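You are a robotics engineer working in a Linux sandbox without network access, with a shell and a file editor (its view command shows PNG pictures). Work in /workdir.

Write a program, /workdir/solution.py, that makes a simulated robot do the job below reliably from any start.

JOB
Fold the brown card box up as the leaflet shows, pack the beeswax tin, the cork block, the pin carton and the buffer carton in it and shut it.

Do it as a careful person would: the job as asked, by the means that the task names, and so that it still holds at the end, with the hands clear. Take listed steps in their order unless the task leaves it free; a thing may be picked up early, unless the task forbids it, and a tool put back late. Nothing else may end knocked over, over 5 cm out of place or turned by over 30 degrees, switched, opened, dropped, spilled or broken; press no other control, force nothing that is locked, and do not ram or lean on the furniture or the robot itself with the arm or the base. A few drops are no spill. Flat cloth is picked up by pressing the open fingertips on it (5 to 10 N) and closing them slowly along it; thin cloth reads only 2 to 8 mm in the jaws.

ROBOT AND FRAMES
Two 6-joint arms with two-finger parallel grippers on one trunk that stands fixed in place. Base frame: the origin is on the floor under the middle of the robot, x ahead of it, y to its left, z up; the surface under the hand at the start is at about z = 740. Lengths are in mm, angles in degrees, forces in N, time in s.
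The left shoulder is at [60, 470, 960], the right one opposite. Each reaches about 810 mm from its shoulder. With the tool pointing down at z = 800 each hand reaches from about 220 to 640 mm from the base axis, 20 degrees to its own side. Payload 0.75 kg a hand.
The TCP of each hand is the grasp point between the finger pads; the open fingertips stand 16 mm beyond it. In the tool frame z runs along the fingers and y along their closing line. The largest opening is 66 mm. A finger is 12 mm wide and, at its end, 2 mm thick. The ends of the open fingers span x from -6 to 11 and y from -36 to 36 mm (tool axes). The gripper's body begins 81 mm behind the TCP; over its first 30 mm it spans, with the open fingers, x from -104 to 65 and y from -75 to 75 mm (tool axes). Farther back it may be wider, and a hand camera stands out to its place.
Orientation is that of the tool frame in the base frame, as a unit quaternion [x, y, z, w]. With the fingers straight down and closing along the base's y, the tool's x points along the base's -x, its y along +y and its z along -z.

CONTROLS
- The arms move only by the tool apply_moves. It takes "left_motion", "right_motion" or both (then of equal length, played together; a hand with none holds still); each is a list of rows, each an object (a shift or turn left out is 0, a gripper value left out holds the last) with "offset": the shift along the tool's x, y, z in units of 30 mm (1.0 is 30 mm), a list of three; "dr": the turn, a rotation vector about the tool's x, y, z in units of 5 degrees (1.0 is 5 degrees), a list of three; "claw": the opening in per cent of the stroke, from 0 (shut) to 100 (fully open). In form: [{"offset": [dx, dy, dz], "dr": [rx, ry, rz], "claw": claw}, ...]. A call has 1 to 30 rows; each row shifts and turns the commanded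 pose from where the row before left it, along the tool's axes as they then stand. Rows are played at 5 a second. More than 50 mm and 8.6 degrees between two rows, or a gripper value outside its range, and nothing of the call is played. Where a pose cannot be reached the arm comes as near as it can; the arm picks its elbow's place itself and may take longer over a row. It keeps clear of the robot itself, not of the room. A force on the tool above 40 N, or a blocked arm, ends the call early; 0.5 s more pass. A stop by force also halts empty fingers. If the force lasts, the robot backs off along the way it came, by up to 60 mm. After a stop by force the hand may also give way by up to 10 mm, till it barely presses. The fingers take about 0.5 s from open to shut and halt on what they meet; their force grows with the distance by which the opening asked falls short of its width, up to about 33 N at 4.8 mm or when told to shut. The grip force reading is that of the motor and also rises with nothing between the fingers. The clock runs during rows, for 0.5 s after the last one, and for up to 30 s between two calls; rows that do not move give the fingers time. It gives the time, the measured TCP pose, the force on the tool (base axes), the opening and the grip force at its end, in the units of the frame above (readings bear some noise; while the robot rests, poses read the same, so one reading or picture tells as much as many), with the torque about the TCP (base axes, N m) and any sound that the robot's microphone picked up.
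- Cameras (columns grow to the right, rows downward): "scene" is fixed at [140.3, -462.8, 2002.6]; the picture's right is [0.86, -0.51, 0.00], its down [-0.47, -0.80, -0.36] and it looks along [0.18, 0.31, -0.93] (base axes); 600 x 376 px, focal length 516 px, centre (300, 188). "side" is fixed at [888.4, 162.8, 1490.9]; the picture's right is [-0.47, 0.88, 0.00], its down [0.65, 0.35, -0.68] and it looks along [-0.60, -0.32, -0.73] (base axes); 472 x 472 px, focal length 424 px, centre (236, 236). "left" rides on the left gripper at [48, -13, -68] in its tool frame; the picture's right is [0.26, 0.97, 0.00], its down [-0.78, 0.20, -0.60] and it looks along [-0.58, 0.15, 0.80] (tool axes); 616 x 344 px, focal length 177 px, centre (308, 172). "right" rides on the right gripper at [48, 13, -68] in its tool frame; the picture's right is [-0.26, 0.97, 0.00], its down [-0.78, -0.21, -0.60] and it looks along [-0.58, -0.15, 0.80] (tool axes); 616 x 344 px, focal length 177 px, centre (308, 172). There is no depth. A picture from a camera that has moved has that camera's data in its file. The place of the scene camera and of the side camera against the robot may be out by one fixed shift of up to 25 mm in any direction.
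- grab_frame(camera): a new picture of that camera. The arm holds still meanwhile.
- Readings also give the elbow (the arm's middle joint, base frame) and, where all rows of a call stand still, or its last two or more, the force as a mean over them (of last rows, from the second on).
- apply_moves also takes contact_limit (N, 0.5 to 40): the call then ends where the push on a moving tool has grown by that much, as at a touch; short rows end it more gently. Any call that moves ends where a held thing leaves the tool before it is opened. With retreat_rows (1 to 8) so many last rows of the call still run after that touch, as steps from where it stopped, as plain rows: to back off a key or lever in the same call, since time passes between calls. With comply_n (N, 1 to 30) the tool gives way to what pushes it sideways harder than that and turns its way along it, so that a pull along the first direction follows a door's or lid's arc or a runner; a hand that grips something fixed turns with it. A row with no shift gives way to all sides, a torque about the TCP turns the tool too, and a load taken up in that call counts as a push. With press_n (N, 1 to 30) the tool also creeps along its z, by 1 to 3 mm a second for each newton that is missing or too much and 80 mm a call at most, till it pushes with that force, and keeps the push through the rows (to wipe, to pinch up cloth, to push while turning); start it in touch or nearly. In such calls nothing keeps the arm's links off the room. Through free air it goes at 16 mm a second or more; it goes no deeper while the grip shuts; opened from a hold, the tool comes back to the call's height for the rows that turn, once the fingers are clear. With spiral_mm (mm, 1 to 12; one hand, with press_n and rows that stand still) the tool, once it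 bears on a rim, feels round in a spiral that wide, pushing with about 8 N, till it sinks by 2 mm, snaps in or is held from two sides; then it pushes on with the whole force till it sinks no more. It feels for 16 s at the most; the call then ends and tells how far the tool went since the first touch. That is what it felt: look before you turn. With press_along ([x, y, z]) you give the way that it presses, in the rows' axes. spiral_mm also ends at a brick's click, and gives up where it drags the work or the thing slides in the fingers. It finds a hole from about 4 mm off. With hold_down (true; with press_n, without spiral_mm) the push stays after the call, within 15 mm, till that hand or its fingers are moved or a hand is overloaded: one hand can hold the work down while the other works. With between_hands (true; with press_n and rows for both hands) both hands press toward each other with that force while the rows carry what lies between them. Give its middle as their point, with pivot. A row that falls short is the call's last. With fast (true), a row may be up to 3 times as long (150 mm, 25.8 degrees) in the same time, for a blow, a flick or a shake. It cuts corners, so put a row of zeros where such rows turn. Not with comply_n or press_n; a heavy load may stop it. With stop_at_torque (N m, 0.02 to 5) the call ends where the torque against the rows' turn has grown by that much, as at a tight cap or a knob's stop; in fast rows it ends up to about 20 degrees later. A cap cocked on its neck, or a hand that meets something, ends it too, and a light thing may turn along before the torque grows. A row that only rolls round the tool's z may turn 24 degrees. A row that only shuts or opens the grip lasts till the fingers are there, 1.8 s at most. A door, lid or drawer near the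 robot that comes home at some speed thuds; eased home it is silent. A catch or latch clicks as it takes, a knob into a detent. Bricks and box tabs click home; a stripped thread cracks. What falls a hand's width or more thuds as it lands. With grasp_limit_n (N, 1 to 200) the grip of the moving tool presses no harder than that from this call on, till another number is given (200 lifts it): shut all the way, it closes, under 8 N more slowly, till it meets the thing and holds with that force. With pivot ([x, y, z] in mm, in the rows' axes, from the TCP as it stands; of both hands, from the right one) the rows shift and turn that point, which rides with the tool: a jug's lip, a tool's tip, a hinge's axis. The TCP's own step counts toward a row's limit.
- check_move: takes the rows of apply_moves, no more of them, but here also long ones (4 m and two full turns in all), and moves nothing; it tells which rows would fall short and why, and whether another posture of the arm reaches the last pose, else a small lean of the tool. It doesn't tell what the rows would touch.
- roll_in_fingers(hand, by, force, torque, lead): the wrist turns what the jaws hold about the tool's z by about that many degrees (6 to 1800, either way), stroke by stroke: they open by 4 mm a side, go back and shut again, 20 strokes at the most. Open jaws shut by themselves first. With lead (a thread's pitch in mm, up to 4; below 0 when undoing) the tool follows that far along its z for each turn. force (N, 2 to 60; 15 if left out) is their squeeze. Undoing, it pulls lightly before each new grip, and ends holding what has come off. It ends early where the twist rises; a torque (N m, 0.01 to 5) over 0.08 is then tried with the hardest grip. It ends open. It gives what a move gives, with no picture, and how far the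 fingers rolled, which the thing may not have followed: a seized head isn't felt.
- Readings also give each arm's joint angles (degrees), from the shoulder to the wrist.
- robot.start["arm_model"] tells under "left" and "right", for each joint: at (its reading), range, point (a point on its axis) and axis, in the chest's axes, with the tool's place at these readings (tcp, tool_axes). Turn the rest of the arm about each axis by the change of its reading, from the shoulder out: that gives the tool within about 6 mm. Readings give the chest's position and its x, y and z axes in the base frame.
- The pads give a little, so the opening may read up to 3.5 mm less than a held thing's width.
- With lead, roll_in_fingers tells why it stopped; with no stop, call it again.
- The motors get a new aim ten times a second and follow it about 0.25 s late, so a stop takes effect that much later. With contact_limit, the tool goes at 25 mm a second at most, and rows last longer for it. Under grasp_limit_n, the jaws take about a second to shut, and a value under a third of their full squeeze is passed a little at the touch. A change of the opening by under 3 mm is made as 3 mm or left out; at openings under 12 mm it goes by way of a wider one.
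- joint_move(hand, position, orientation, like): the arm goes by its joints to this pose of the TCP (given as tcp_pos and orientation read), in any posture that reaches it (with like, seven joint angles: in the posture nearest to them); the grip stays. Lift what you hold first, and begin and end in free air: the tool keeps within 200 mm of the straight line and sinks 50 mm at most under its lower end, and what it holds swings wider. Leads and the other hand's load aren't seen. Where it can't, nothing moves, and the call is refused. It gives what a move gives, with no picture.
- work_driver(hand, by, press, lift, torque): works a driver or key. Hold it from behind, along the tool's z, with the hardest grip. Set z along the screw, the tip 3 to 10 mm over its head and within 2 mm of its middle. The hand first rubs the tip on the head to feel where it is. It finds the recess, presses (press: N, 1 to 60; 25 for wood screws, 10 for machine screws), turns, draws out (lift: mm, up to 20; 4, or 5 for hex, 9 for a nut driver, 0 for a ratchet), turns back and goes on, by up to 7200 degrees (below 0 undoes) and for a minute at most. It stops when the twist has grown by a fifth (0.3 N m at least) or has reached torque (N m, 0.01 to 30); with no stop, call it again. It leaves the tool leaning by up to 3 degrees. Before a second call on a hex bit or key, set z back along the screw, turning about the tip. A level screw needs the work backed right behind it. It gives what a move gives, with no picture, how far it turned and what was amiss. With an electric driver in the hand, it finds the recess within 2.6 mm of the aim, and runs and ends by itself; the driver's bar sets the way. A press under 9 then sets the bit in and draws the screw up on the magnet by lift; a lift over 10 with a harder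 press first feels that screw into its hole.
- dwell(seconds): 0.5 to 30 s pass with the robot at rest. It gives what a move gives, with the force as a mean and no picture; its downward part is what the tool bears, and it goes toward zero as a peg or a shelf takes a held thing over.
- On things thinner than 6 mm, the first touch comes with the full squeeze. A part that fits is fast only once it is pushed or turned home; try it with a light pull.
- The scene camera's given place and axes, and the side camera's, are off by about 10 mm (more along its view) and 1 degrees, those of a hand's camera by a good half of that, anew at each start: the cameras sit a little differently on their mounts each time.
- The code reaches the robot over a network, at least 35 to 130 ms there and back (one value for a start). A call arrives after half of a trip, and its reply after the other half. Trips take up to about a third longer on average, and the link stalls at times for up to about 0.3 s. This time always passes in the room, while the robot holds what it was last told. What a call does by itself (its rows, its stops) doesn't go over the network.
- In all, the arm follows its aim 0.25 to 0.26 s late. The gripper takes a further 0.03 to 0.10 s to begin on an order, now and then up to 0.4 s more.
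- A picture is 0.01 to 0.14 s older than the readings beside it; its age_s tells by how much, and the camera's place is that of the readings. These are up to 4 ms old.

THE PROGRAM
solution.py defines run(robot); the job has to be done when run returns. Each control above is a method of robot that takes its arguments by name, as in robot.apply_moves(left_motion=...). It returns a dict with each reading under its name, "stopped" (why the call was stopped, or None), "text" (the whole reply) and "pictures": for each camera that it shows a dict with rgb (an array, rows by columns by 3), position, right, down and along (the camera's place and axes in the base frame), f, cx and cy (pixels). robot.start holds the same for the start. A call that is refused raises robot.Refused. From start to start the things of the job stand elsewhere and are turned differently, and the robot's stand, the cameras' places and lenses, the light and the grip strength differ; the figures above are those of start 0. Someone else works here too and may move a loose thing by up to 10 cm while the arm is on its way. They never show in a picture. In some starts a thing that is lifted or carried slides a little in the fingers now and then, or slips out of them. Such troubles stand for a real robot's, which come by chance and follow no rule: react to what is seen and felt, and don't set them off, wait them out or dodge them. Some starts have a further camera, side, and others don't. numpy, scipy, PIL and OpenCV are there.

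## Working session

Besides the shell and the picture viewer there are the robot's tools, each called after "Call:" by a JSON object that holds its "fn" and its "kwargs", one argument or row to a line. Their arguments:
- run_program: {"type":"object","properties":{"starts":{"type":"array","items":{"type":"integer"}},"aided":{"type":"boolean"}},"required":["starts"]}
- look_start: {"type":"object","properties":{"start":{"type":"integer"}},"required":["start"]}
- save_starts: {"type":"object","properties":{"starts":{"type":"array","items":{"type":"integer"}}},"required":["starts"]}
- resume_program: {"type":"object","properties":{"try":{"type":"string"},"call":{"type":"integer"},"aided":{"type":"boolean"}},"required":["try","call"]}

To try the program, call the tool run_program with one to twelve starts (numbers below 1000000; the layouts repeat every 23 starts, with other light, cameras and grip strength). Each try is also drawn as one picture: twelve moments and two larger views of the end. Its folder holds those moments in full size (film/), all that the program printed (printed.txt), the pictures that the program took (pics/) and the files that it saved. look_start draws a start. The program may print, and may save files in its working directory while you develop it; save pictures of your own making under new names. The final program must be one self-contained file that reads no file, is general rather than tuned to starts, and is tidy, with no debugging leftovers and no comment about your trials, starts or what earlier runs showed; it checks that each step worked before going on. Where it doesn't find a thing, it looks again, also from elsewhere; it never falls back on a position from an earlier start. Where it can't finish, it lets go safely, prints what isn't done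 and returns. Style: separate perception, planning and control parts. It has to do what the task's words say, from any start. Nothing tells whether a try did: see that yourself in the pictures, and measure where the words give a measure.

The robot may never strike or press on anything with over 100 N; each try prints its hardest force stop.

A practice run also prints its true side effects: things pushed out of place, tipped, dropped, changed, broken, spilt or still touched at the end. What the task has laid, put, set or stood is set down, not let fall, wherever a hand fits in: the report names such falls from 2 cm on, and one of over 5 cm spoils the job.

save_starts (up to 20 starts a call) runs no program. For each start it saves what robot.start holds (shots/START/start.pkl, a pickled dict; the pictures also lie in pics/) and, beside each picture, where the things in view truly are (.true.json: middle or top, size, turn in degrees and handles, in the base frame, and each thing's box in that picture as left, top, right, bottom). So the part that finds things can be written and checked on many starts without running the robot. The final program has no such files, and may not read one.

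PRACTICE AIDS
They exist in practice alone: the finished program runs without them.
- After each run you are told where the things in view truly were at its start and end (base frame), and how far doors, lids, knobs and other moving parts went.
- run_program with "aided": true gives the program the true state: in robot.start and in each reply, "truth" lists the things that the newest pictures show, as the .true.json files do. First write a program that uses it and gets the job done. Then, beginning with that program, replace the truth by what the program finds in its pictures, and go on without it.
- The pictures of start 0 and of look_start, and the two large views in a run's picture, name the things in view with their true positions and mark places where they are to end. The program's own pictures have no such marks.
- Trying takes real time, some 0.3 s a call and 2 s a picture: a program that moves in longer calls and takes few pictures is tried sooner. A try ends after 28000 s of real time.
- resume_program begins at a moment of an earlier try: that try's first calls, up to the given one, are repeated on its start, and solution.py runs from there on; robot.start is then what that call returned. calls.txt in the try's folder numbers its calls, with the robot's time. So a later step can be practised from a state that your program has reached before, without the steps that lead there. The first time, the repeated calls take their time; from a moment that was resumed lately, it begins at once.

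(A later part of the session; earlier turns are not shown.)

View /workdir/v/a.png

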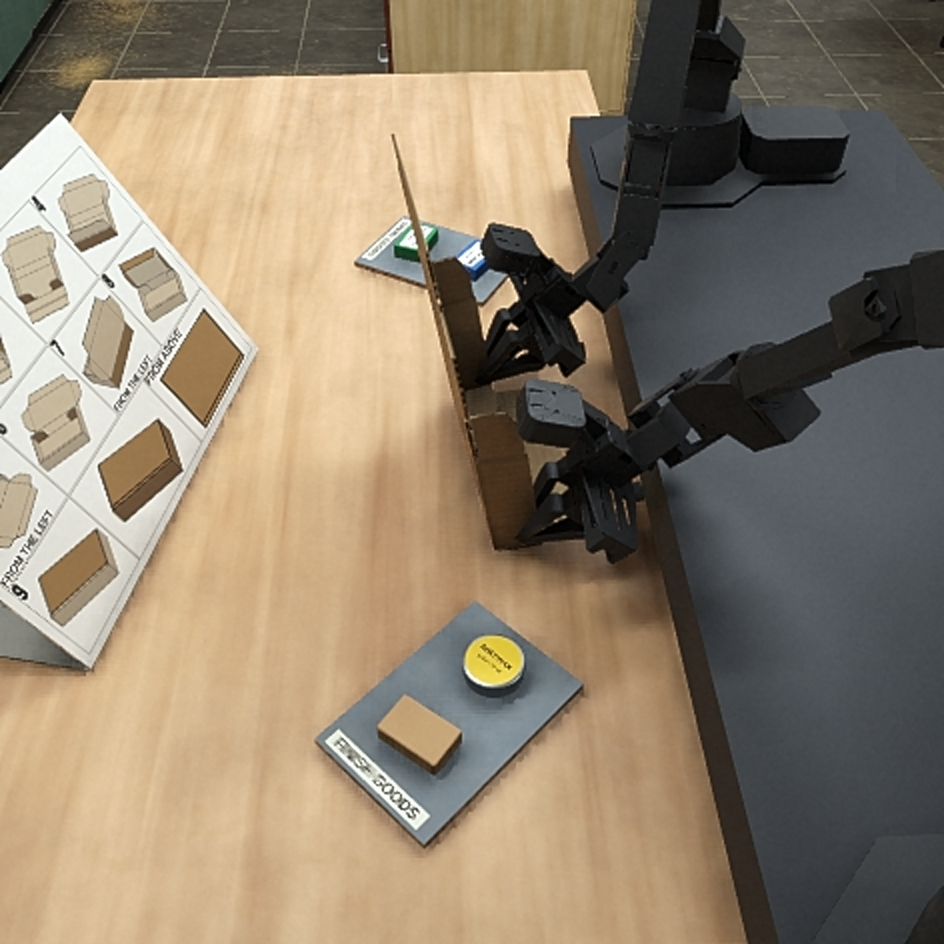

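```bash
cd /workdir && ls && cat src/p0_base.py src/p1_model.py src/p3_control.py
```

```text
L
__pycache__
an1.py
an2.py
an3.py
an4.py
an5.py
avg.npy
avg.py
col.py
dev.py
dv.py
ex.py
geo0.py
kin.py
mont.py
pics
rect.py
runs
shots
solution.py
src
start0
t1.py
v
from dataclasses import dataclass, field, replace

import cv2
import numpy as np
from scipy.spatial.transform import Rotation

HANDS = ("left", "right")
SIGN = {"left": 1, "right": -1}
OTHER = {"left": "right", "right": "left"}
EX, EY, EZ = np.eye(3)


class Failed(Exception):
    """A step could not be done."""


def vec(*values):
    return np.array(values, float)


def unit(v):
    v = np.asarray(v, float)
    return v / np.linalg.norm(v)


def spin(rotvec):
    """Rotation matrix of a rotation vector (radians)."""
    return cv2.Rodrigues(np.asarray(rotvec, float))[0]


def rotvec_of(matrix):
    return Rotation.from_matrix(matrix).as_rotvec()


def turn(axis, degrees):
    return spin(np.radians(degrees) * unit(axis))


def sind(degrees):
    return np.sin(np.radians(degrees))


def cosd(degrees):
    return np.cos(np.radians(degrees))


def wrap(degrees, period=360.0):
    return (degrees + period / 2) % period - period / 2
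from p0_base import *

# ----------------------------------------------------------------------------
# The box. Its frame lies on the table under the middle of the base, with X
# toward the lid, Y to the left and Z up.
# ----------------------------------------------------------------------------

CARD = 3.0


@dataclass
class Panel:
    parent: str
    hinge: np.ndarray       # a point on its crease
    out: np.ndarray         # from the crease toward the free edge, when flat
    outline: np.ndarray


def make_panels():
    panels = {}

    def add(name, parent, hinge, out, outline):
        panels[name] = Panel(parent, vec(*hinge, CARD / 2), out, np.array(outline, float))

    def strip(x0, y0, x1, y1):
        return [(x0, -y0), (x1, -y1), (x1, y1), (x0, y0)]

    add("base", "", (0, 0), EX, strip(-61.5, 106.5, 61.5, 106.5))
    add("front wall", "base", (-61.5, 0), -EX, strip(-61.5, 105.5, -104.6, 105.5))
    add("wall top", "front wall", (-104.6, 0), -EX, strip(-104.6, 104, -111.1, 104))
    add("inner wall", "wall top", (-111.1, 0), -EX, strip(-111.1, 103.5, -150.5, 100))
    add("back wall", "base", (61.5, 0), EX, strip(61.5, 105, 104.7, 105))
    add("lid", "back wall", (104.7, 0), EX, strip(104.7, 102, 217.5, 102))
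    add("flap", "lid", (217.5, 0), EX, strip(217.5, 96, 252.5, 85.5))
    for hand, s in SIGN.items():
        side, flip = hand + " side", vec(1, s)
        add(side, "base", (0, s * 106.5), s * EY, flip * [
            (-58.3, 106.5), (58.3, 106.5), (58.3, 149.7), (-58.3, 149.7)])
        add(hand + " front ear", side, (-58.3, s * 128), -EX, flip * [
            (-58.3, 109.5), (-58.3, 147.6), (-94, 147.6), (-112.5, 138), (-112.5, 109.5)])
        add(hand + " back ear", side, (58.3, s * 128), EX, flip * [
            (58.3, 110), (58.3, 147.6), (90, 147.6), (109, 137.5), (109, 110)])
        add(hand + " wing", "lid", (160, s * 102), s * EY, flip * [
            (110, 102), (119, 117.5), (150, 137), (198, 137), (211, 102)])
    return panels


PANELS = make_panels()


def panel_frames(angles):
    """Turn and shift that carry each panel from the flat blank to its folded place."""
    frames = {"": (np.eye(3), np.zeros(3))}
    for name, panel in PANELS.items():
        rot, shift = frames[panel.parent]
        fold = turn(np.cross(panel.out, EZ), angles.get(name, 0.0))
        frames[name] = rot @ fold, shift + rot @ (panel.hinge - fold @ panel.hinge)
    return frames
from p0_base import *

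# ----------------------------------------------------------------------------
# Control
# ----------------------------------------------------------------------------

TIP = 16.0          # fingertips beyond the TCP
STROKE = 66.0       # largest opening
JOINTS = [0, 1, 3, 4, 5, 6]
STIFFNESS = vec(66, 300, 250, 50, 50, 20)                   # N m / rad
FRICTION = np.radians([0.10, 0.10, 0.42, 0.15, 0.24, 0.17])  # lag of a moving joint
SAG = np.radians([0.0, 0.05, 0.45, 0.0, 0.0, 0.0])          # rest beyond the command
FRICTION_BY_REACH = np.radians([0, 1.55, 0, 0, 0, 0]) / 1000  # more of both for each mm
SAG_BY_REACH = np.radians([0, 2.1, 0, 0, 0, 0]) / 1000


class Chain:
    """Kinematics of one arm, up to the middle between the fingertips."""

    def __init__(self, model, chest):
        self.rest = np.radians(np.array(model["at"])[JOINTS])
        self.limits = np.radians(np.array(model["range"])[JOINTS])
        self.points = np.array(model["point"])[JOINTS] + chest
        self.axes = np.array([unit(a) for a in np.array(model["axis"])[JOINTS]])
        self.tool = Rotation.from_matrix(np.array(model["tool_axes"]).T).as_matrix()
        self.tip = np.array(model["tcp"]) + chest + TIP * self.tool[:, 2]

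    def forward(self, q):
        """Tip, tool axes and Jacobian at the joint angles q."""
        rot, shift = np.eye(3), np.zeros(3)
        points, axes = np.zeros((6, 3)), np.zeros((6, 3))
        for i in range(6):
            points[i], axes[i] = rot @ self.points[i] + shift, rot @ self.axes[i]
            rot = rot @ spin(self.axes[i] * (q[i] - self.rest[i]))
            shift = points[i] - rot @ self.points[i]
        tip = rot @ self.tip + shift
        return tip, rot @ self.tool, np.vstack([np.cross(axes, tip - points).T, axes.T])

    def inverse(self, tip, rot, q):
        """Joint angles near q for a pose, and by how much they miss it."""
        weight = vec(1, 1, 1, 200, 200, 200)
        for _ in range(60):
            at, axes, jac = self.forward(q)
            miss = weight * np.r_[tip - at, rotvec_of(rot @ axes.T)]
            if np.linalg.norm(miss) < 0.02:
                break
            jac = jac * weight[:, None]
            step = np.linalg.solve(jac.T @ jac + 25 * np.eye(6), jac.T @ miss)
            q = np.clip(q + step / max(1, np.abs(step).max() / 0.3), *self.limits.T)
        return q, np.linalg.norm(miss)


@dataclass
class Goal:
    """Where the middle between the fingertips is to be, and how it is to push."""
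    tip: np.ndarray
    rot: np.ndarray
    gap: float = 0.0
    force: np.ndarray = field(default_factory=lambda: np.zeros(3))

    def moved(self, shift):
        return replace(self, tip=self.tip + shift)

    def toward(self, other, part):
        swing = rotvec_of(other.rot @ self.rot.T)
        return Goal(self.tip + part * (other.tip - self.tip), spin(part * swing) @ self.rot,
                    self.gap + part * (other.gap - self.gap),
                    self.force + part * (other.force - self.force))


class Arm:
    """One soft arm: turns goals into rows, allowing for sag, friction and give."""

    def __init__(self, hand, reading):
        self.hand = hand
        self.chain = Chain(reading["arm_model"][hand], np.array(reading["chest position"]))
        self.shift = np.zeros(3)    # true tip minus the tip as read
        self.twist = np.eye(3)      # true tool axes from those read
        self.sag = SAG.copy()
        self.slip = np.zeros(6)     # the way each joint last moved, -1 to 1
        self.q = self.chain.rest
        self.read(reading)
        self.restart()

    def read(self, reading):
        self.read_rot = Rotation.from_quat(reading[self.hand + "_orientation"]).as_matrix()
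        self.read_tip = np.array(reading[self.hand + "_tcp_pos"]) + TIP * self.read_rot[:, 2]
        near = np.radians(np.array(reading[self.hand + "_joint angles"])[JOINTS])
        self.q = self.chain.inverse(self.read_tip, self.read_rot, near)[0]
        self.gap = reading[self.hand + "_grip_width"]
        self.push = -np.array(reading[self.hand + "_wrist_force"])

    def restart(self):
        """Take the pose as read for the command, as the robot does after a stop."""
        self.command = self.tcp_at(self.q - self.droop(self.q))
        self.aim = self.q.copy()
        self.goal = Goal(self.tip, self.rot, self.gap)

    @property
    def tip(self):
        return self.read_tip + self.shift

    @property
    def rot(self):
        return self.twist @ self.read_rot

    def solve(self, goal, near=None):
        near = self.aim if near is None else near
        return self.chain.inverse(goal.tip - self.shift, self.twist.T @ goal.rot, near)

    def steps(self, goal, step, swing):
        angle = np.degrees(np.linalg.norm(rotvec_of(goal.rot @ self.goal.rot.T)))
        return int(np.ceil(max(np.linalg.norm(goal.tip - self.goal.tip) / step, angle / swing,
                               np.linalg.norm(goal.force - self.goal.force) / 6, 1e-3)))

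    def command_for(self, goal):
        """Joint command that brings the arm on to a goal close to the last one."""
        q, miss = self.solve(goal)
        if miss > 3:
            raise Failed(f"the {self.hand} hand cannot reach {np.round(goal.tip)}")
        lever = self.chain.forward(q)[2][:3].T / 1000 / STIFFNESS[:, None]
        give = lever @ goal.force
        motion = q - self.aim + 0.3 * lever @ (goal.force - self.goal.force)
        self.slip = np.clip(self.slip + motion / np.radians(0.08), -1, 1)
        self.aim, self.goal = q, goal
        lag = (FRICTION + self.reach(q) * FRICTION_BY_REACH) * self.slip
        return self.tcp_at(q - self.droop(q) + lag + give)

    def tcp_at(self, q):
        tip, rot, _ = self.chain.forward(q)
        return tip - TIP * rot[:, 2], rot

    def reach(self, q):
        """Lever of the gripper's weight about the shoulder."""
        _, rot, jac = self.chain.forward(q)
        return abs(jac[2, 1] - np.cross(jac[3:, 1], 130 * rot[:, 2])[2])

    def droop(self, q):
        return self.sag + self.reach(q) * SAG_BY_REACH

    def way_to(self, command):
        """Shift and turn, in the units of a row, from the last command to this one."""
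        position, rot = self.command
        return (rot.T @ (command[0] - position) / 30,
                np.degrees(rotvec_of(rot.T @ command[1])) / 5)

    def row(self, command, part, gap):
        """A row that goes the given part of the way to a command."""
        offset, swing = (np.round(part * v, 2) for v in self.way_to(command))
        position, rot = self.command
        self.command = position + rot @ offset * 30, rot @ spin(np.radians(swing * 5))
        return {"offset": offset.tolist(), "dr": swing.tolist(),
                "claw": float(np.clip(100 * gap / STROKE, 0, 100))}

    def adopt(self, force):
        """The goal of staying where the tip has come to bear, pushing with this force."""
        self.goal = replace(self.goal, tip=self.tip, force=force)
        self.aim = self.solve(self.goal)[0]
        return self.goal

    def learn_sag(self):
        """In free air, whatever is left of the miss is sag."""
        self.sag += 0.6 * (self.q - self.aim)


class Rig:
    """Both arms."""

    def __init__(self, robot):
        self.robot = robot
        self.reading = robot.start
        self.arms = {hand: Arm(hand, robot.start) for hand in HANDS}

    def __getitem__(self, hand):
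        return self.arms[hand]

    def take(self, reading):
        self.reading = reading
        for arm in self.arms.values():
            arm.read(reading)

    def jump(self, hand, goal):
        """Go by the joints through free air; this also sets the command afresh."""
        arm = self[hand]
        q = arm.solve(goal, arm.chain.rest)[0]
        tip, rot, _ = arm.chain.forward(q)
        before = arm.q
        self.take(self.robot.joint_move(
            hand=hand, position=(tip - TIP * rot[:, 2]).tolist(),
            orientation=Rotation.from_matrix(rot).as_quat().tolist(),
            like=np.insert(np.degrees(q), 2, 0.0).tolist()))
        arm.restart()
        arm.command = tip - TIP * rot[:, 2], rot
        arm.slip = np.sign(arm.q - before)
        arm.sag = SAG.copy()

    def move(self, paths, step=35.0, swing=6.5, rest=0, **options):
        """Play goals, or lists of them, by hand. Tells whether all was played."""
        paths = {h: p if isinstance(p, list) else [p] for h, p in paths.items()}
        rows = {hand: [] for hand in paths}
        for i in range(max(map(len, paths.values()))):
            ends = {hand: path[min(i, len(path) - 1)] for hand, path in paths.items()}
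            starts = {hand: self[hand].goal for hand in paths}
            count = max(self[hand].steps(end, step, swing) for hand, end in ends.items())
            for k in range(1, count + 1):
                self.add_rows(rows, {h: starts[h].toward(ends[h], k / count) for h in paths})
        for _ in range(rest):
            self.add_rows(rows, {hand: self[hand].goal for hand in paths})
        for i in range(0, len(next(iter(rows.values()))), 30):
            motions = {hand + "_motion": rows[hand][i:i + 30] for hand in rows}
            self.take(self.robot.apply_moves(**motions, **options))
            if self.reading["stopped"]:
                for arm in self.arms.values():
                    arm.restart()
                return False
        return True

    def add_rows(self, rows, goals):
        ends = {hand: self[hand].command_for(goal) for hand, goal in goals.items()}
        longest = max(np.linalg.norm(v) for h in goals for v in self[h].way_to(ends[h]))
        for left in range(int(longest / 1.6) + 1, 0, -1):
            for hand, end in ends.items():
                rows[hand].append(self[hand].row(end, 1 / left, goals[hand].gap))

    def place(self, paths, within=3.0, **options):
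        """Move through free air and settle on the last goal."""
        done = self.move(paths, **options)
        for last in (False, False, True):
            if not done:
                break
            for hand in paths:
                self[hand].learn_sag()
            paths = {h: self[h].goal for h in paths
                     if np.linalg.norm(self[h].tip - self[h].goal.tip) > within}
            if last or not paths:
                break
            done = self.move(paths)
        return done

    def feel(self, hand, path=None, newtons=3.0, **options):
        """Keep the fingertips lightly on what lies below, first letting them sink on to it."""
        arm = self[hand]
        done = self.move({hand: path or arm.goal}, press_n=newtons,
                         press_along=(-arm.command[1][2]).tolist(), **options)
        if done:
            crept = (arm.tip[2] - arm.goal.tip[2]) * EZ
            arm.command = arm.command[0] + crept, arm.command[1]
            arm.goal = arm.goal.moved(crept)
            arm.aim = arm.solve(arm.goal)[0]
        return done

    def land(self, hand, depth=20.0):
        """Sink till the fingertips bear on something."""
        arm = self[hand]
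        floor = arm.tip[2] - depth
        while arm.tip[2] > floor:
            before = arm.tip[2]
            if not self.feel(hand, newtons=4.0, rest=7):
                return False
            if arm.push[2] < -5 or before - arm.tip[2] < 0.5:
                return True
        return False

    def press(self, hand, newtons):
        """Bear down on the spot where the fingertips stand."""
        arm = self[hand]
        force = -(newtons - 3) * EZ
        for _ in range(3):
            if not self.move({hand: replace(arm.goal, force=force)}):
                return False
            missing = newtons + arm.push[2]
            if abs(missing) < 4:
                break
            force = force - 0.8 * missing * EZ
        return True
```

```bash
cd /workdir && cat ex.py dv.py solution.py col.py; cat L; cat mont.py rect.py
```

```text
from dv import *
def tool(lx,ly,close):
    """fingers leaning by lx, ly degrees toward +X, +Y; close = direction of the tool's y"""
    z=unit([np.tan(np.radians(lx)),np.tan(np.radians(ly)),-1]); y=unit(np.array(close,float)-z*(z@close))
    return np.column_stack([np.cross(y,z),y,z])
class X:
    def __init__(s,robot,n0=0):
        s.spy=Spy(robot,n0); s.rig=Rig(s.spy); s.spy.rig=s.rig; s.loc()
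    def loc(s):
        s.c,y=s.spy.box(); s.B=turn(EZ,y)
    def g(s,p,R,gap=0,F=(0,0,0),finger=0):
        """finger: direction (box frame) that picks the finger whose tip is at p"""
        p=np.array(p,float)
        if not np.isscalar(finger): p=p-np.sign(R[:,1]@finger)*gap/2*R[:,1]
        return Goal(s.c+s.B@p,s.B@R,gap,s.B@np.array(F,float))
    def mv(s,tag='',**kw):
        s.spy.tag=tag; s.ok(s.rig.move({h:kw.pop(h) for h in HANDS if h in kw},**kw))
    def pl(s,tag='',**kw):
        s.spy.tag=tag; s.ok(s.rig.place({h:kw.pop(h) for h in HANDS if h in kw},**kw))
    def ok(s,v):
        if not v: s.pic('scene','left','right'); raise Failed('stopped')
    def pic(s,*cams):
        for c in cams: s.spy.grab_frame(camera=c)
        s.spy.save()
    def sync(s):
        for h in HANDS:
            a=s.rig[h]; s.rig.jump(h,Goal(a.tip+[0,0,5],a.rot,a.gap))
        s.spy.grab_frame(camera='scene'); s.loc(); log(s.spy.state(True))
    def feel(s,tag,h,*a,**kw):
        s.spy.tag=tag; return s.rig.feel(h,*a,**kw)
    def hold(s,h,p,R,F=20):
        p=vec(p[0],p[1],3); a=s.rig[h]
        s.pl('hold',**{h:s.g(p+[0,0,7],R)})
        s.spy.tag='touch'; s.rig.land(h); s.spy.tag='press'; s.rig.press(h,F)
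        s.loc()
    def lift(s,h,z=70):
        a=s.rig[h]; g=replace(a.goal,force=np.zeros(3))
        s.pl('lift',within=9,**{h:[g,g.moved(vec(0,0,740+z-g.tip[2]))]})
    def scoop(s,h,hinge,out,r,k,tilt=10,N=10,tops=(14,28,45)):
        hinge=vec(hinge[0],hinge[1],0); out=np.array(out,float); a=s.rig[h]; s.spy.finger={h:out}
        R=tool(-tilt*out[0],-tilt*out[1],EY if out@EX==0 else -EX*SIGN[h]); P=hinge+(r+7)*out
        e=lambda th:s.B@(out*cosd(th)+EZ*sind(th))
        F=lambda th:(1.0+0.8*k*min(th,7.5+0.425*th)/r*1000)*e(th+90)-N*e(th)
        for i in range(4):
            s.loc()
            s.pl('over',**{h:[s.g(P+40*EZ,R,66,finger=out),s.g(P+7*EZ,R,66,finger=out)]})
            s.spy.tag='land'; s.rig.land(h); z0=a.tip[2]
            s.feel('slide',h,a.goal.moved(-11*e(0)),step=1.5,rest=2)
            s.mv('load',**{h:a.adopt(-N*e(0)-2*EZ)}); p0=a.tip; t=0
            for top in tops:
                g=a.goal
                s.mv('arc%d'%top,step=4,**{h:[replace(g.moved(r*(e(u)-e(t))),force=F(u)) for u in np.linspace(t,top,4)]})
                p=a.tip-p0+r*e(0); p[2]=a.tip[2]-z0; t=np.degrees(np.arctan2(p[2],p@e(0))); rr=np.hypot(p[2],p@e(0)); log('   t %.0f r %.1f'%(t,rr))
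                held=rr>r-7
                if not held: log('SLIPPED'); break
            g=replace(a.goal,force=np.zeros(3))
            s.pl('off',within=9,step=10,**{h:[g.moved(8*e(0)),g.moved(22*e(0)+10*EZ)]})
            if held: return
        s.ok(False)
    def sweep(s,h,hinge,out,r0,k,peak,stops=(),r=33,wait=0):
        hinge=vec(hinge[0],hinge[1],1.5); out=np.array(out,float); a=s.rig[h]; s.spy.finger={h:out}
        R=tool(-30*out[0],-30*out[1],out if out@EY>=0 else -out)
        s.pl('over',**{h:[s.g(hinge+(r0+10)*out+25*EZ,R,66,finger=out)]})
        def at(th,f=1):
            e=out*cosd(th)+EZ*sind(th); n=-out*sind(th)+EZ*cosd(th)
            return s.g(hinge+r*e-1.5*n,R,66,f*(k*(7.5+0.425*th)/r*1000*np.clip((th-10)/40,0,1)*n),out)
        s.mv('under',step=6,**{h:[s.g(hinge+(r0+8)*out+3*EZ,R,66,finger=out),at(6)]})
        t0=6; s.at=at
        for b in (*stops,peak):
            s.mv('arc%d'%b,step=6,**{h:[at(t) for t in np.linspace(t0,b,int((b-t0)/10)+2)[1:]]}); t0=b
        if wait: s.spy.dwell(seconds=wait)
        s.pl('back',within=9,step=12,**{h:[at(t,0) for t in np.linspace(peak,55,5)]+[at(55,0).moved(s.B@(8*out+50*EZ))]})
        s.spy.finger={}
    def take_hold(s,h,X0=0,Y0=45,F=23):
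        sg=SIGN[h]; o=OTHER[h]; Rh=tool(0,20*sg,EY)
        s.pl('ready',within=9,**{o:s.g((X0,-sg*Y0,80),Rh),h:s.g((X0,sg*158,80),tool(0,-12*sg,EY),66,finger=sg*EY)})
        s.hold(o,(X0,-sg*Y0),Rh,F)
    def side(s,h,peak=125):
        sg=SIGN[h]; s.take_hold(h)
        s.scoop(h,(0,sg*106.5),sg*EY,43.2,0.0062)
        s.sweep(h,(0,sg*106.5),sg*EY,43.2,0.0062,peak,wait=30)
        s.lift(OTHER[h])
    def ear(s,h,fx,peak=150,r=30,z=24,lean=4,stops=(),wait=20):
        sg=SIGN[h]; axis=turn(EX,-sg*lean)@EZ; root=vec(fx*58.3,sg*106.5,1.5); R0=turn(EX,-sg*lean)@tool(0,0,EY)
        def at(ph,gap=0,up=0):
            T=turn(axis,-sg*fx*ph); return s.g(root+T@(r*fx*EX)+(z+up)*axis,T@R0,gap)
        ph0=s.spy.ang(h[0].upper()+('FE' if fx<0 else 'BE'))
        s.pl('over',**{h:[at(ph0,50,50).moved(s.B@(6*sg*EY))]})
        s.mv('down',**{h:[at(ph0,50).moved(s.B@(6*sg*EY))]},step=15)
        s.mv('grip',**{h:[at(ph0,20),at(ph0)]},rest=3)
        for b in (*stops,peak):
            s.mv('ear%d'%b,**{h:[at(p) for p in np.linspace(ph0,b,int((b-ph0)/12)+2)[1:]]}); ph0=b
        s.spy.dwell(seconds=wait)
        s.mv('back',**{h:[at(p) for p in np.linspace(peak,75,4)[1:]]})
        s.mv('open',**{h:[at(75,30)]},rest=3)
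        s.pl('up',within=9,**{h:[at(75,30,60)]})
    def pitch(s,top=88,L0=42,Xg=-46,zg=21,F=11,extra=8):
        hinge=vec(-61.5,0,1.5)
        def at(h,ps,gap=0,f=0,up=0,back=False):
            sg=SIGN[h]; S=turn(EX,-sg*5); T=turn(EY,-ps); R=S@tool(-L0,0,EY)
            p=vec(Xg,sg*106.5,1.5)+zg*S@EZ-up*R[:,2]
            dx=np.interp(ps,[10,40],[0,60]) if back else np.interp(ps,[5,22,45,top],[0,80,80,60])
            return s.g(hinge+T@(p-hinge)+dx*EX,turn(EY,-np.interp(ps,[15,40],[0,extra]))@T@R,gap,-f*EZ)
        both=lambda fn:{h:fn(h) for h in HANDS}
        s.pl('over',**both(lambda h:[at(h,0,36,up=70)]))
        s.mv('down',step=15,**both(lambda h:[at(h,0,36)]))
        s.mv('grip',rest=3,**both(lambda h:[at(h,0)]))
        a=0
        for b in (22,45,65,top):
            s.mv('pitch%d'%b,swing=4,step=12,**both(lambda h:[at(h,p,0,np.interp(p,[22,55],[0,F])) for p in np.linspace(a,b,5)[1:]])); a=b
        s.pic('side'); s.spy.dwell(seconds=30)
        s.mv('return',swing=4,**both(lambda h:[at(h,p,back=True) for p in np.linspace(top,0,18)[1:]]))
        s.mv('open',rest=2,**both(lambda h:[at(h,0,30)]))
        s.pl('up',within=9,**both(lambda h:[at(h,0,30,up=70)]))
    def roll(s,h,Y=42,rB=27):
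        from p1_model import panel_frames
        sg=SIGN[h]; o=OTHER[h]; fw0=s.spy.ang('FW')
        s.pl('ready',within=9,**{o:s.g((10,-sg*50,90),tool(0,20*sg,sg*EX)),h:s.g((-60,sg*(Y+20),130),tool(0,-15*sg,-sg*EX))})
        s.hold(o,(10,-sg*50),tool(0,20*sg,sg*EX),20); s.spy.finger={h:EX}
        def at(fw,al,xA=None,lean=0,off=0,F=0):
            T,t=panel_frames({'front wall':fw,'wall top':al/2,'inner wall':al/2})['inner wall']
            B=T@vec(-111.1-rB,sg*Y,-off)+t; R=tool(lean,-15*sg,-sg*EX)
            return s.g(B,R,0 if xA is None else np.clip((B[0]-xA)/cosd(lean),0,66),F*T@EZ,EX)
        s.pl('over',**{h:[at(fw0,0,off=16).moved(45*EZ),at(fw0,0,off=16).moved(14*EZ)]})
        s.mv('down',step=8,**{h:[at(fw0,0,off=16).moved(3*EZ)]})
        s.mv('fw',step=8,**{h:[at(t,0,off=6,F=3) for t in np.linspace(fw0,90,4)]})
        s.mv('a45',step=8,**{h:[at(90,25,None,5,3,4),at(90,50,-60,10,1,5)]})
        s.mv('a90',step=8,**{h:[at(90,70,-80,15,F=6),at(90,90,-82,15,F=7)]})
        s.mv('a120',step=6,**{h:[at(90,105,-72,15,F=8),at(90,120,-64,12,F=8)]}); s.pic('side',o)
        s.mv('a150',step=6,**{h:[at(90,135,-63,8),at(90,150,-63,3)]})
        s.mv('a180',step=4,**{h:[at(90,165,-63,0),at(90,180,-63,0)]})
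        s.mv('pinch',rest=5,**{h:replace(s.rig[h].goal,gap=0)}); s.pic('side',o)
        g=replace(s.rig[h].goal,gap=40); s.mv('open',rest=2,**{h:g}); s.spy.finger={}
        s.lift(h,100); s.lift(o,100)
"""development harness: logs every call"""
import sys,pickle,os
sys.path.insert(0,'/workdir/src')
from p0_base import *
import p3_control as C
from p3_control import Goal,Rig
np.set_printoptions(precision=1,suppress=True,linewidth=200)
SHORT={'left side':'LS','right side':'RS','left front ear':'LFE','right front ear':'RFE','left back ear':'LBE','right back ear':'RBE','front wall':'FW','wall top':'WT','inner wall':'IW','back wall':'BW','lid':'LID','lid flap':'FLAP','left lid wing':'LW','right lid wing':'RW'}
_log=open('log.txt','w')
def log(*a):
    _log.write(' '.join(str(x) for x in a)+'\n'); _log.flush()
def f(v,n=0): return '('+','.join('%.*f'%(n,x) for x in v)+')'
class Spy:
    def __init__(s,robot,n0=0):
        s.r=robot; s.start=dict(robot.start); s.Refused=robot.Refused; s.n=n0; s.T={}; s.rig=None; s.tag=''; s.old={}; s.pics=[]; s.quiet=False; s.finger={}; s.rec=[]
        if 'arm_model' not in s.start: s.start['arm_model']=pickle.load(open('/workdir/shots/0/start.pkl','rb'))['arm_model']
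        s.upd(s.start)
    def upd(s,r):
        s.now={t['name']:t for t in r.get('truth',[])}; s.T.update(s.now)
    def ang(s,k):
        n=[a for a,b in SHORT.items() if b==k][0]; return s.T.get('brown card box '+n,{}).get('now',0.)
    def box(s):
        b=s.T['brown card box']; return vec(b['centre'][0],b['centre'][1],740.),b['yaw']+90
    def state(s,all=False):
        new={}
        b=s.T.get('brown card box')
        if b: new['box']='%g,%g,%g/y%g/t%g'%(*b['centre'],b['yaw']+90,b['tilt'])
        for k,v in SHORT.items():
            if 'brown card box '+k in s.T: new[v]=('%.1f' if 0.4<abs(s.T['brown card box '+k]['now'])<20 else '%.0f')%(s.T['brown card box '+k]['now']+1e-3)
        o=' '.join('%s=%s'%(k,v) for k,v in new.items() if (all or s.old.get(k,'0')!=v) and not (v=='-0' and s.old.get(k,'0')=='0'))
        s.old={k:('0' if v=='-0' else v) for k,v in new.items()}; return o
    def __getattr__(s,name):
        fn=getattr(s.r,name)
        def call(**kw):
            r=fn(**kw); s.n+=1; s.upd(r); o='#%d %s'%(s.n,s.tag); s.tag=''
            if name=='grab_frame':
                o+=' pic '+kw['camera']
                if s.rig: s.pics.append(dict(n=s.n,cam=kw['camera'],pic=r['pictures'][kw['camera']],truth=dict(s.T),now=list(s.now),reading={k:v for k,v in s.rig.reading.items() if k not in('pictures','text','truth','arm_model')}))
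            elif s.rig:
                for h in HANDS:
                    if h+'_motion' in kw or kw.get('hand')==h:
                        a=s.rig[h]; R=Rotation.from_quat(r[h+'_orientation']).as_matrix(); tip=np.array(r[h+'_tcp_pos'])+16*R[:,2]+a.shift
                        c,y=s.box() if 'brown card box' in s.T else (np.zeros(3),0); B=turn(EZ,-y)
                        fg=s.finger.get(h); off=0 if fg is None else np.sign(R[:,1]@B.T@fg)*r[h+'_grip_width']/2*R[:,1]
                        o+=' %s%s e%s P%s %s'%(h[0].upper(),f(B@(tip+off-c),1 if fg is not None else 0),f(B@(tip-a.goal.tip),1),f(-B@np.array(r[h+'_wrist_force'])),'' if r[h+'_grip_width']>64.5 or r[h+'_grip_width']<1 else 'w%.0f'%r[h+'_grip_width'])
                extra=[l for l in r['text'].split('\n') if l and not l.startswith(('left','right','time','chest','stops so','stopped'))]
                o+=' '+' '.join(extra)[:200]
            st=s.state()
            if s.rig and name=='apply_moves':
                s.rec.append({h:dict(c=s.rig[h].command,s=s.rig[h].slip.copy(),Fff=s.rig[h].goal.force,moved=h+'_motion' in kw,opt=[k for k in kw if 'motion' not in k],stopped=r['stopped'],**{k:r[h+'_'+k] for k in('tcp_pos','orientation','wrist_force','moment','joint angles')}) for h in HANDS})
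            if not s.quiet or r['stopped']: log(o,'|',st,(r['stopped'] or '')[:90])
            return r
        return call
    def save(s): pickle.dump((s.start['arm_model'],s.rec),open('rec.pkl','wb')); pickle.dump(s.pics,open('pics.pkl','wb'))
import sys; sys.path.insert(0,'/workdir')
from ex import *
def run(robot):
    x=X(robot,72); x.sync()
    x.pitch(); x.pic('scene'); x.loc(); x.ok(x.spy.ang('FW')>42)
    x.roll('left'); x.pic('scene','left','right','side')
import sys; sys.path.insert(0,'/workdir/src')
from p1_model import *
NAMES={'LS':'left side','RS':'right side','LFE':'left front ear','RFE':'right front ear','LBE':'left back ear','RBE':'right back ear','FW':'front wall','WT':'wall top','IW':'inner wall','BW':'back wall','LID':'lid','FLAP':'flap','LW':'left wing','RW':'right wing'}
BACK={v:k for k,v in NAMES.items()}
def tool(lx,ly,close):
    z=unit([np.tan(np.radians(lx)),np.tan(np.radians(ly)),-1]); y=unit(np.array(close,float)-z*(z@close))
    return np.column_stack([np.cross(y,z),y,z])
def boxpts(x,y,h,st=4):
    ax=[np.linspace(a,b,int(abs(b-a)/st)+2) for a,b in(x,y,h)]; G=np.stack(np.meshgrid(*ax,indexing='ij'),-1)
    m=np.zeros(G.shape[:3],bool); m[[0,-1]]=m[:,[0,-1]]=True; m[:,:,[0,-1]]=True
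    return G[m]*[1,1,-1]
def grip(gap):
    P={}
    for n,s in(('f+',1),('f-',-1)):
        o=[]
        for h in np.arange(0,87,2.):
            w=min(5.5+.287*h,25); o.append(boxpts((-w,w),(gap/2+.07*h,gap/2+2+.42*h),(h,h),2))
        o=np.vstack(o); w=np.minimum(5.5-.287*o[:,2],25)
        o=o[(abs(abs(o[:,0])-w)<1e-6)|(abs(o[:,1]-gap/2+.07*o[:,2])<1e-6)|(abs(o[:,1]-gap/2-2+.42*o[:,2])<1e-6)]
        P[n]=np.unique(o,axis=0)*[1,s,1]
    P['body']=boxpts((-37,37),(-77,77),(87,120)); P['cam']=boxpts((40,65),(-25,25),(86,110)); P['d405']=boxpts((-105,-60),(-22,22),(103,155)); P['wrist']=boxpts((-60,37),(-35,35),(120,230))
    return P
def pdist(p,outline):
    o=outline; a=o; b=np.roll(o,-1,0); d=b-a
    t=np.clip(np.einsum('nij,ij->ni',p[:,None,:2]-a,d)/(d*d).sum(1),0,1); e=np.linalg.norm(p[:,None,:2]-a-t[...,None]*d,axis=2).min(1)
    r=p[:,None,:2]-a; cr=d[:,0]*r[...,1]-d[:,1]*r[...,0]; ins=(cr>0).all(1)|(cr<0).all(1)
    dz=abs(p[:,2]-1.5)-1.5
    return np.where(ins,dz,np.hypot(e,np.maximum(dz,0)))
def cloud(tip,R,gap,finger=None):
    tip=np.array(tip,float)
    if finger is not None: tip=tip-np.sign(R[:,1]@finger)*gap/2*R[:,1]
    return {n:p@R.T+tip for n,p in grip(gap).items()}
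def check(C,ang={},xb=330,lim=15,pose=None,other=None):
    F=panel_frames({NAMES[k]:v for k,v in ang.items()}); out=[]
    for n,p in C.items():
        q=p if pose is None else (p-pose[1])@pose[0]
        for k,pan in PANELS.items():
            R,t=F[k]; d=pdist((q-t)@R,pan.outline).min()
            if d<lim: out.append('%s/%s %.0f'%(n,BACK.get(k,k),d))
        dx=p[:,0]-(180-xb); dz=np.maximum(46-p[:,2],p[:,2]-110); d=np.where((dx<0)&(dz<0),np.maximum(dx,dz),np.hypot(np.maximum(dx,0),np.maximum(dz,0))).min()
        if d<lim+10: out.append('%s/PLAT %.0f'%(n,d))
        if p[:,2].min()<lim and n[0]!='f': out.append('%s/TABLE %.0f'%(n,p[:,2].min()))
    if other:
        from scipy.spatial import cKDTree
        T=cKDTree(np.vstack(list(other.values())))
        for n,p in C.items():
            d=T.query(p)[0].min()
            if d<lim+15: out.append('%s/HAND %.0f'%(n,d))
    return ', '.join(out)
#!/bin/bash
d=$(ls -d /workdir/runs/${1:-}* | tail -1); cat $d/log.txt
import sys,cv2,glob,numpy as np
# usage: mont.py run out cols scale name... ; name = prefix of pic e.g. 003_right or index list
run=sorted(glob.glob('runs/%s*'%sys.argv[1]))[-1]; cols=int(sys.argv[2]); sc=float(sys.argv[3])
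fs=[]
for n in sys.argv[4:]:
    crop=None
    if '@' in n: n,c=n.split('@'); crop=[int(v) for v in c.split(',')]
    for f in sorted(glob.glob(f'{run}/pics/{n}*.png')+glob.glob(f'{run}/{n}*.png')): fs.append((f,crop))
ims=[]
for f,crop in fs:
    im=cv2.imread(f)
    if crop: im=im[crop[1]:crop[3],crop[0]:crop[2]]
    im=cv2.resize(im,None,fx=sc,fy=sc,interpolation=cv2.INTER_CUBIC if sc>1 else cv2.INTER_AREA)
    cv2.putText(im,f.split('/')[-1][:-4],(3,14),0,0.5,(0,0,255),1); ims.append(im)
h=max(i.shape[0] for i in ims); w=max(i.shape[1] for i in ims)
ims=[cv2.copyMakeBorder(i,0,h-i.shape[0],0,w-i.shape[1],0) for i in ims]
while len(ims)%cols: ims.append(np.zeros_like(ims[0]))
cv2.imwrite('v/a.png',np.vstack([np.hstack(ims[i:i+cols]) for i in range(0,len(ims),cols)])); print(len(fs),'pics')
import pickle,json,cv2,numpy as np
def proj(c,P):
    d=P-np.array(c['position']); z=d@np.array(c['along'])
    return np.stack([c['cx']+c['f']*(d@np.array(c['right']))/z,c['cy']+c['f']*(d@np.array(c['down']))/z],-1)
def rectify(c,x0,x1,y0,y1,res,z=743,pose=None):
    X,Y=np.meshgrid(np.arange(x1,x0,-res),np.arange(y1,y0,-res),indexing='ij')
    if pose is not None:
        a=np.radians(pose[2]); X,Y=pose[0]+X*np.cos(a)-Y*np.sin(a),pose[1]+X*np.sin(a)+Y*np.cos(a)
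    uv=proj(c,np.stack([X,Y,np.full(X.shape,z)],-1)).astype(np.float32)-0.5
    return cv2.remap(c['rgb'],uv[...,0],uv[...,1],cv2.INTER_CUBIC)
if __name__=='__main__':
    ims=[]
    for s in range(23):
        d=pickle.load(open(f'shots/{s}/start.pkl','rb'))
        im=rectify(d['pictures']['scene'],50,850,-520,440,2.5)[...,::-1].copy()
        for x in range(100,850,100): cv2.line(im,(0,int((850-x)/2.5)),(400,int((850-x)/2.5)),(255,0,0),1)
        cv2.line(im,(176,0),(176,400),(255,0,0),1)
        cv2.putText(im,str(s),(5,25),0,1,(0,0,255),2); ims.append(im)
    ims.append(ims[0]*0)
    cv2.imwrite('v/a.png',np.vstack([np.hstack(ims[i*5:i*5+5]) for i in range(4)]))
```

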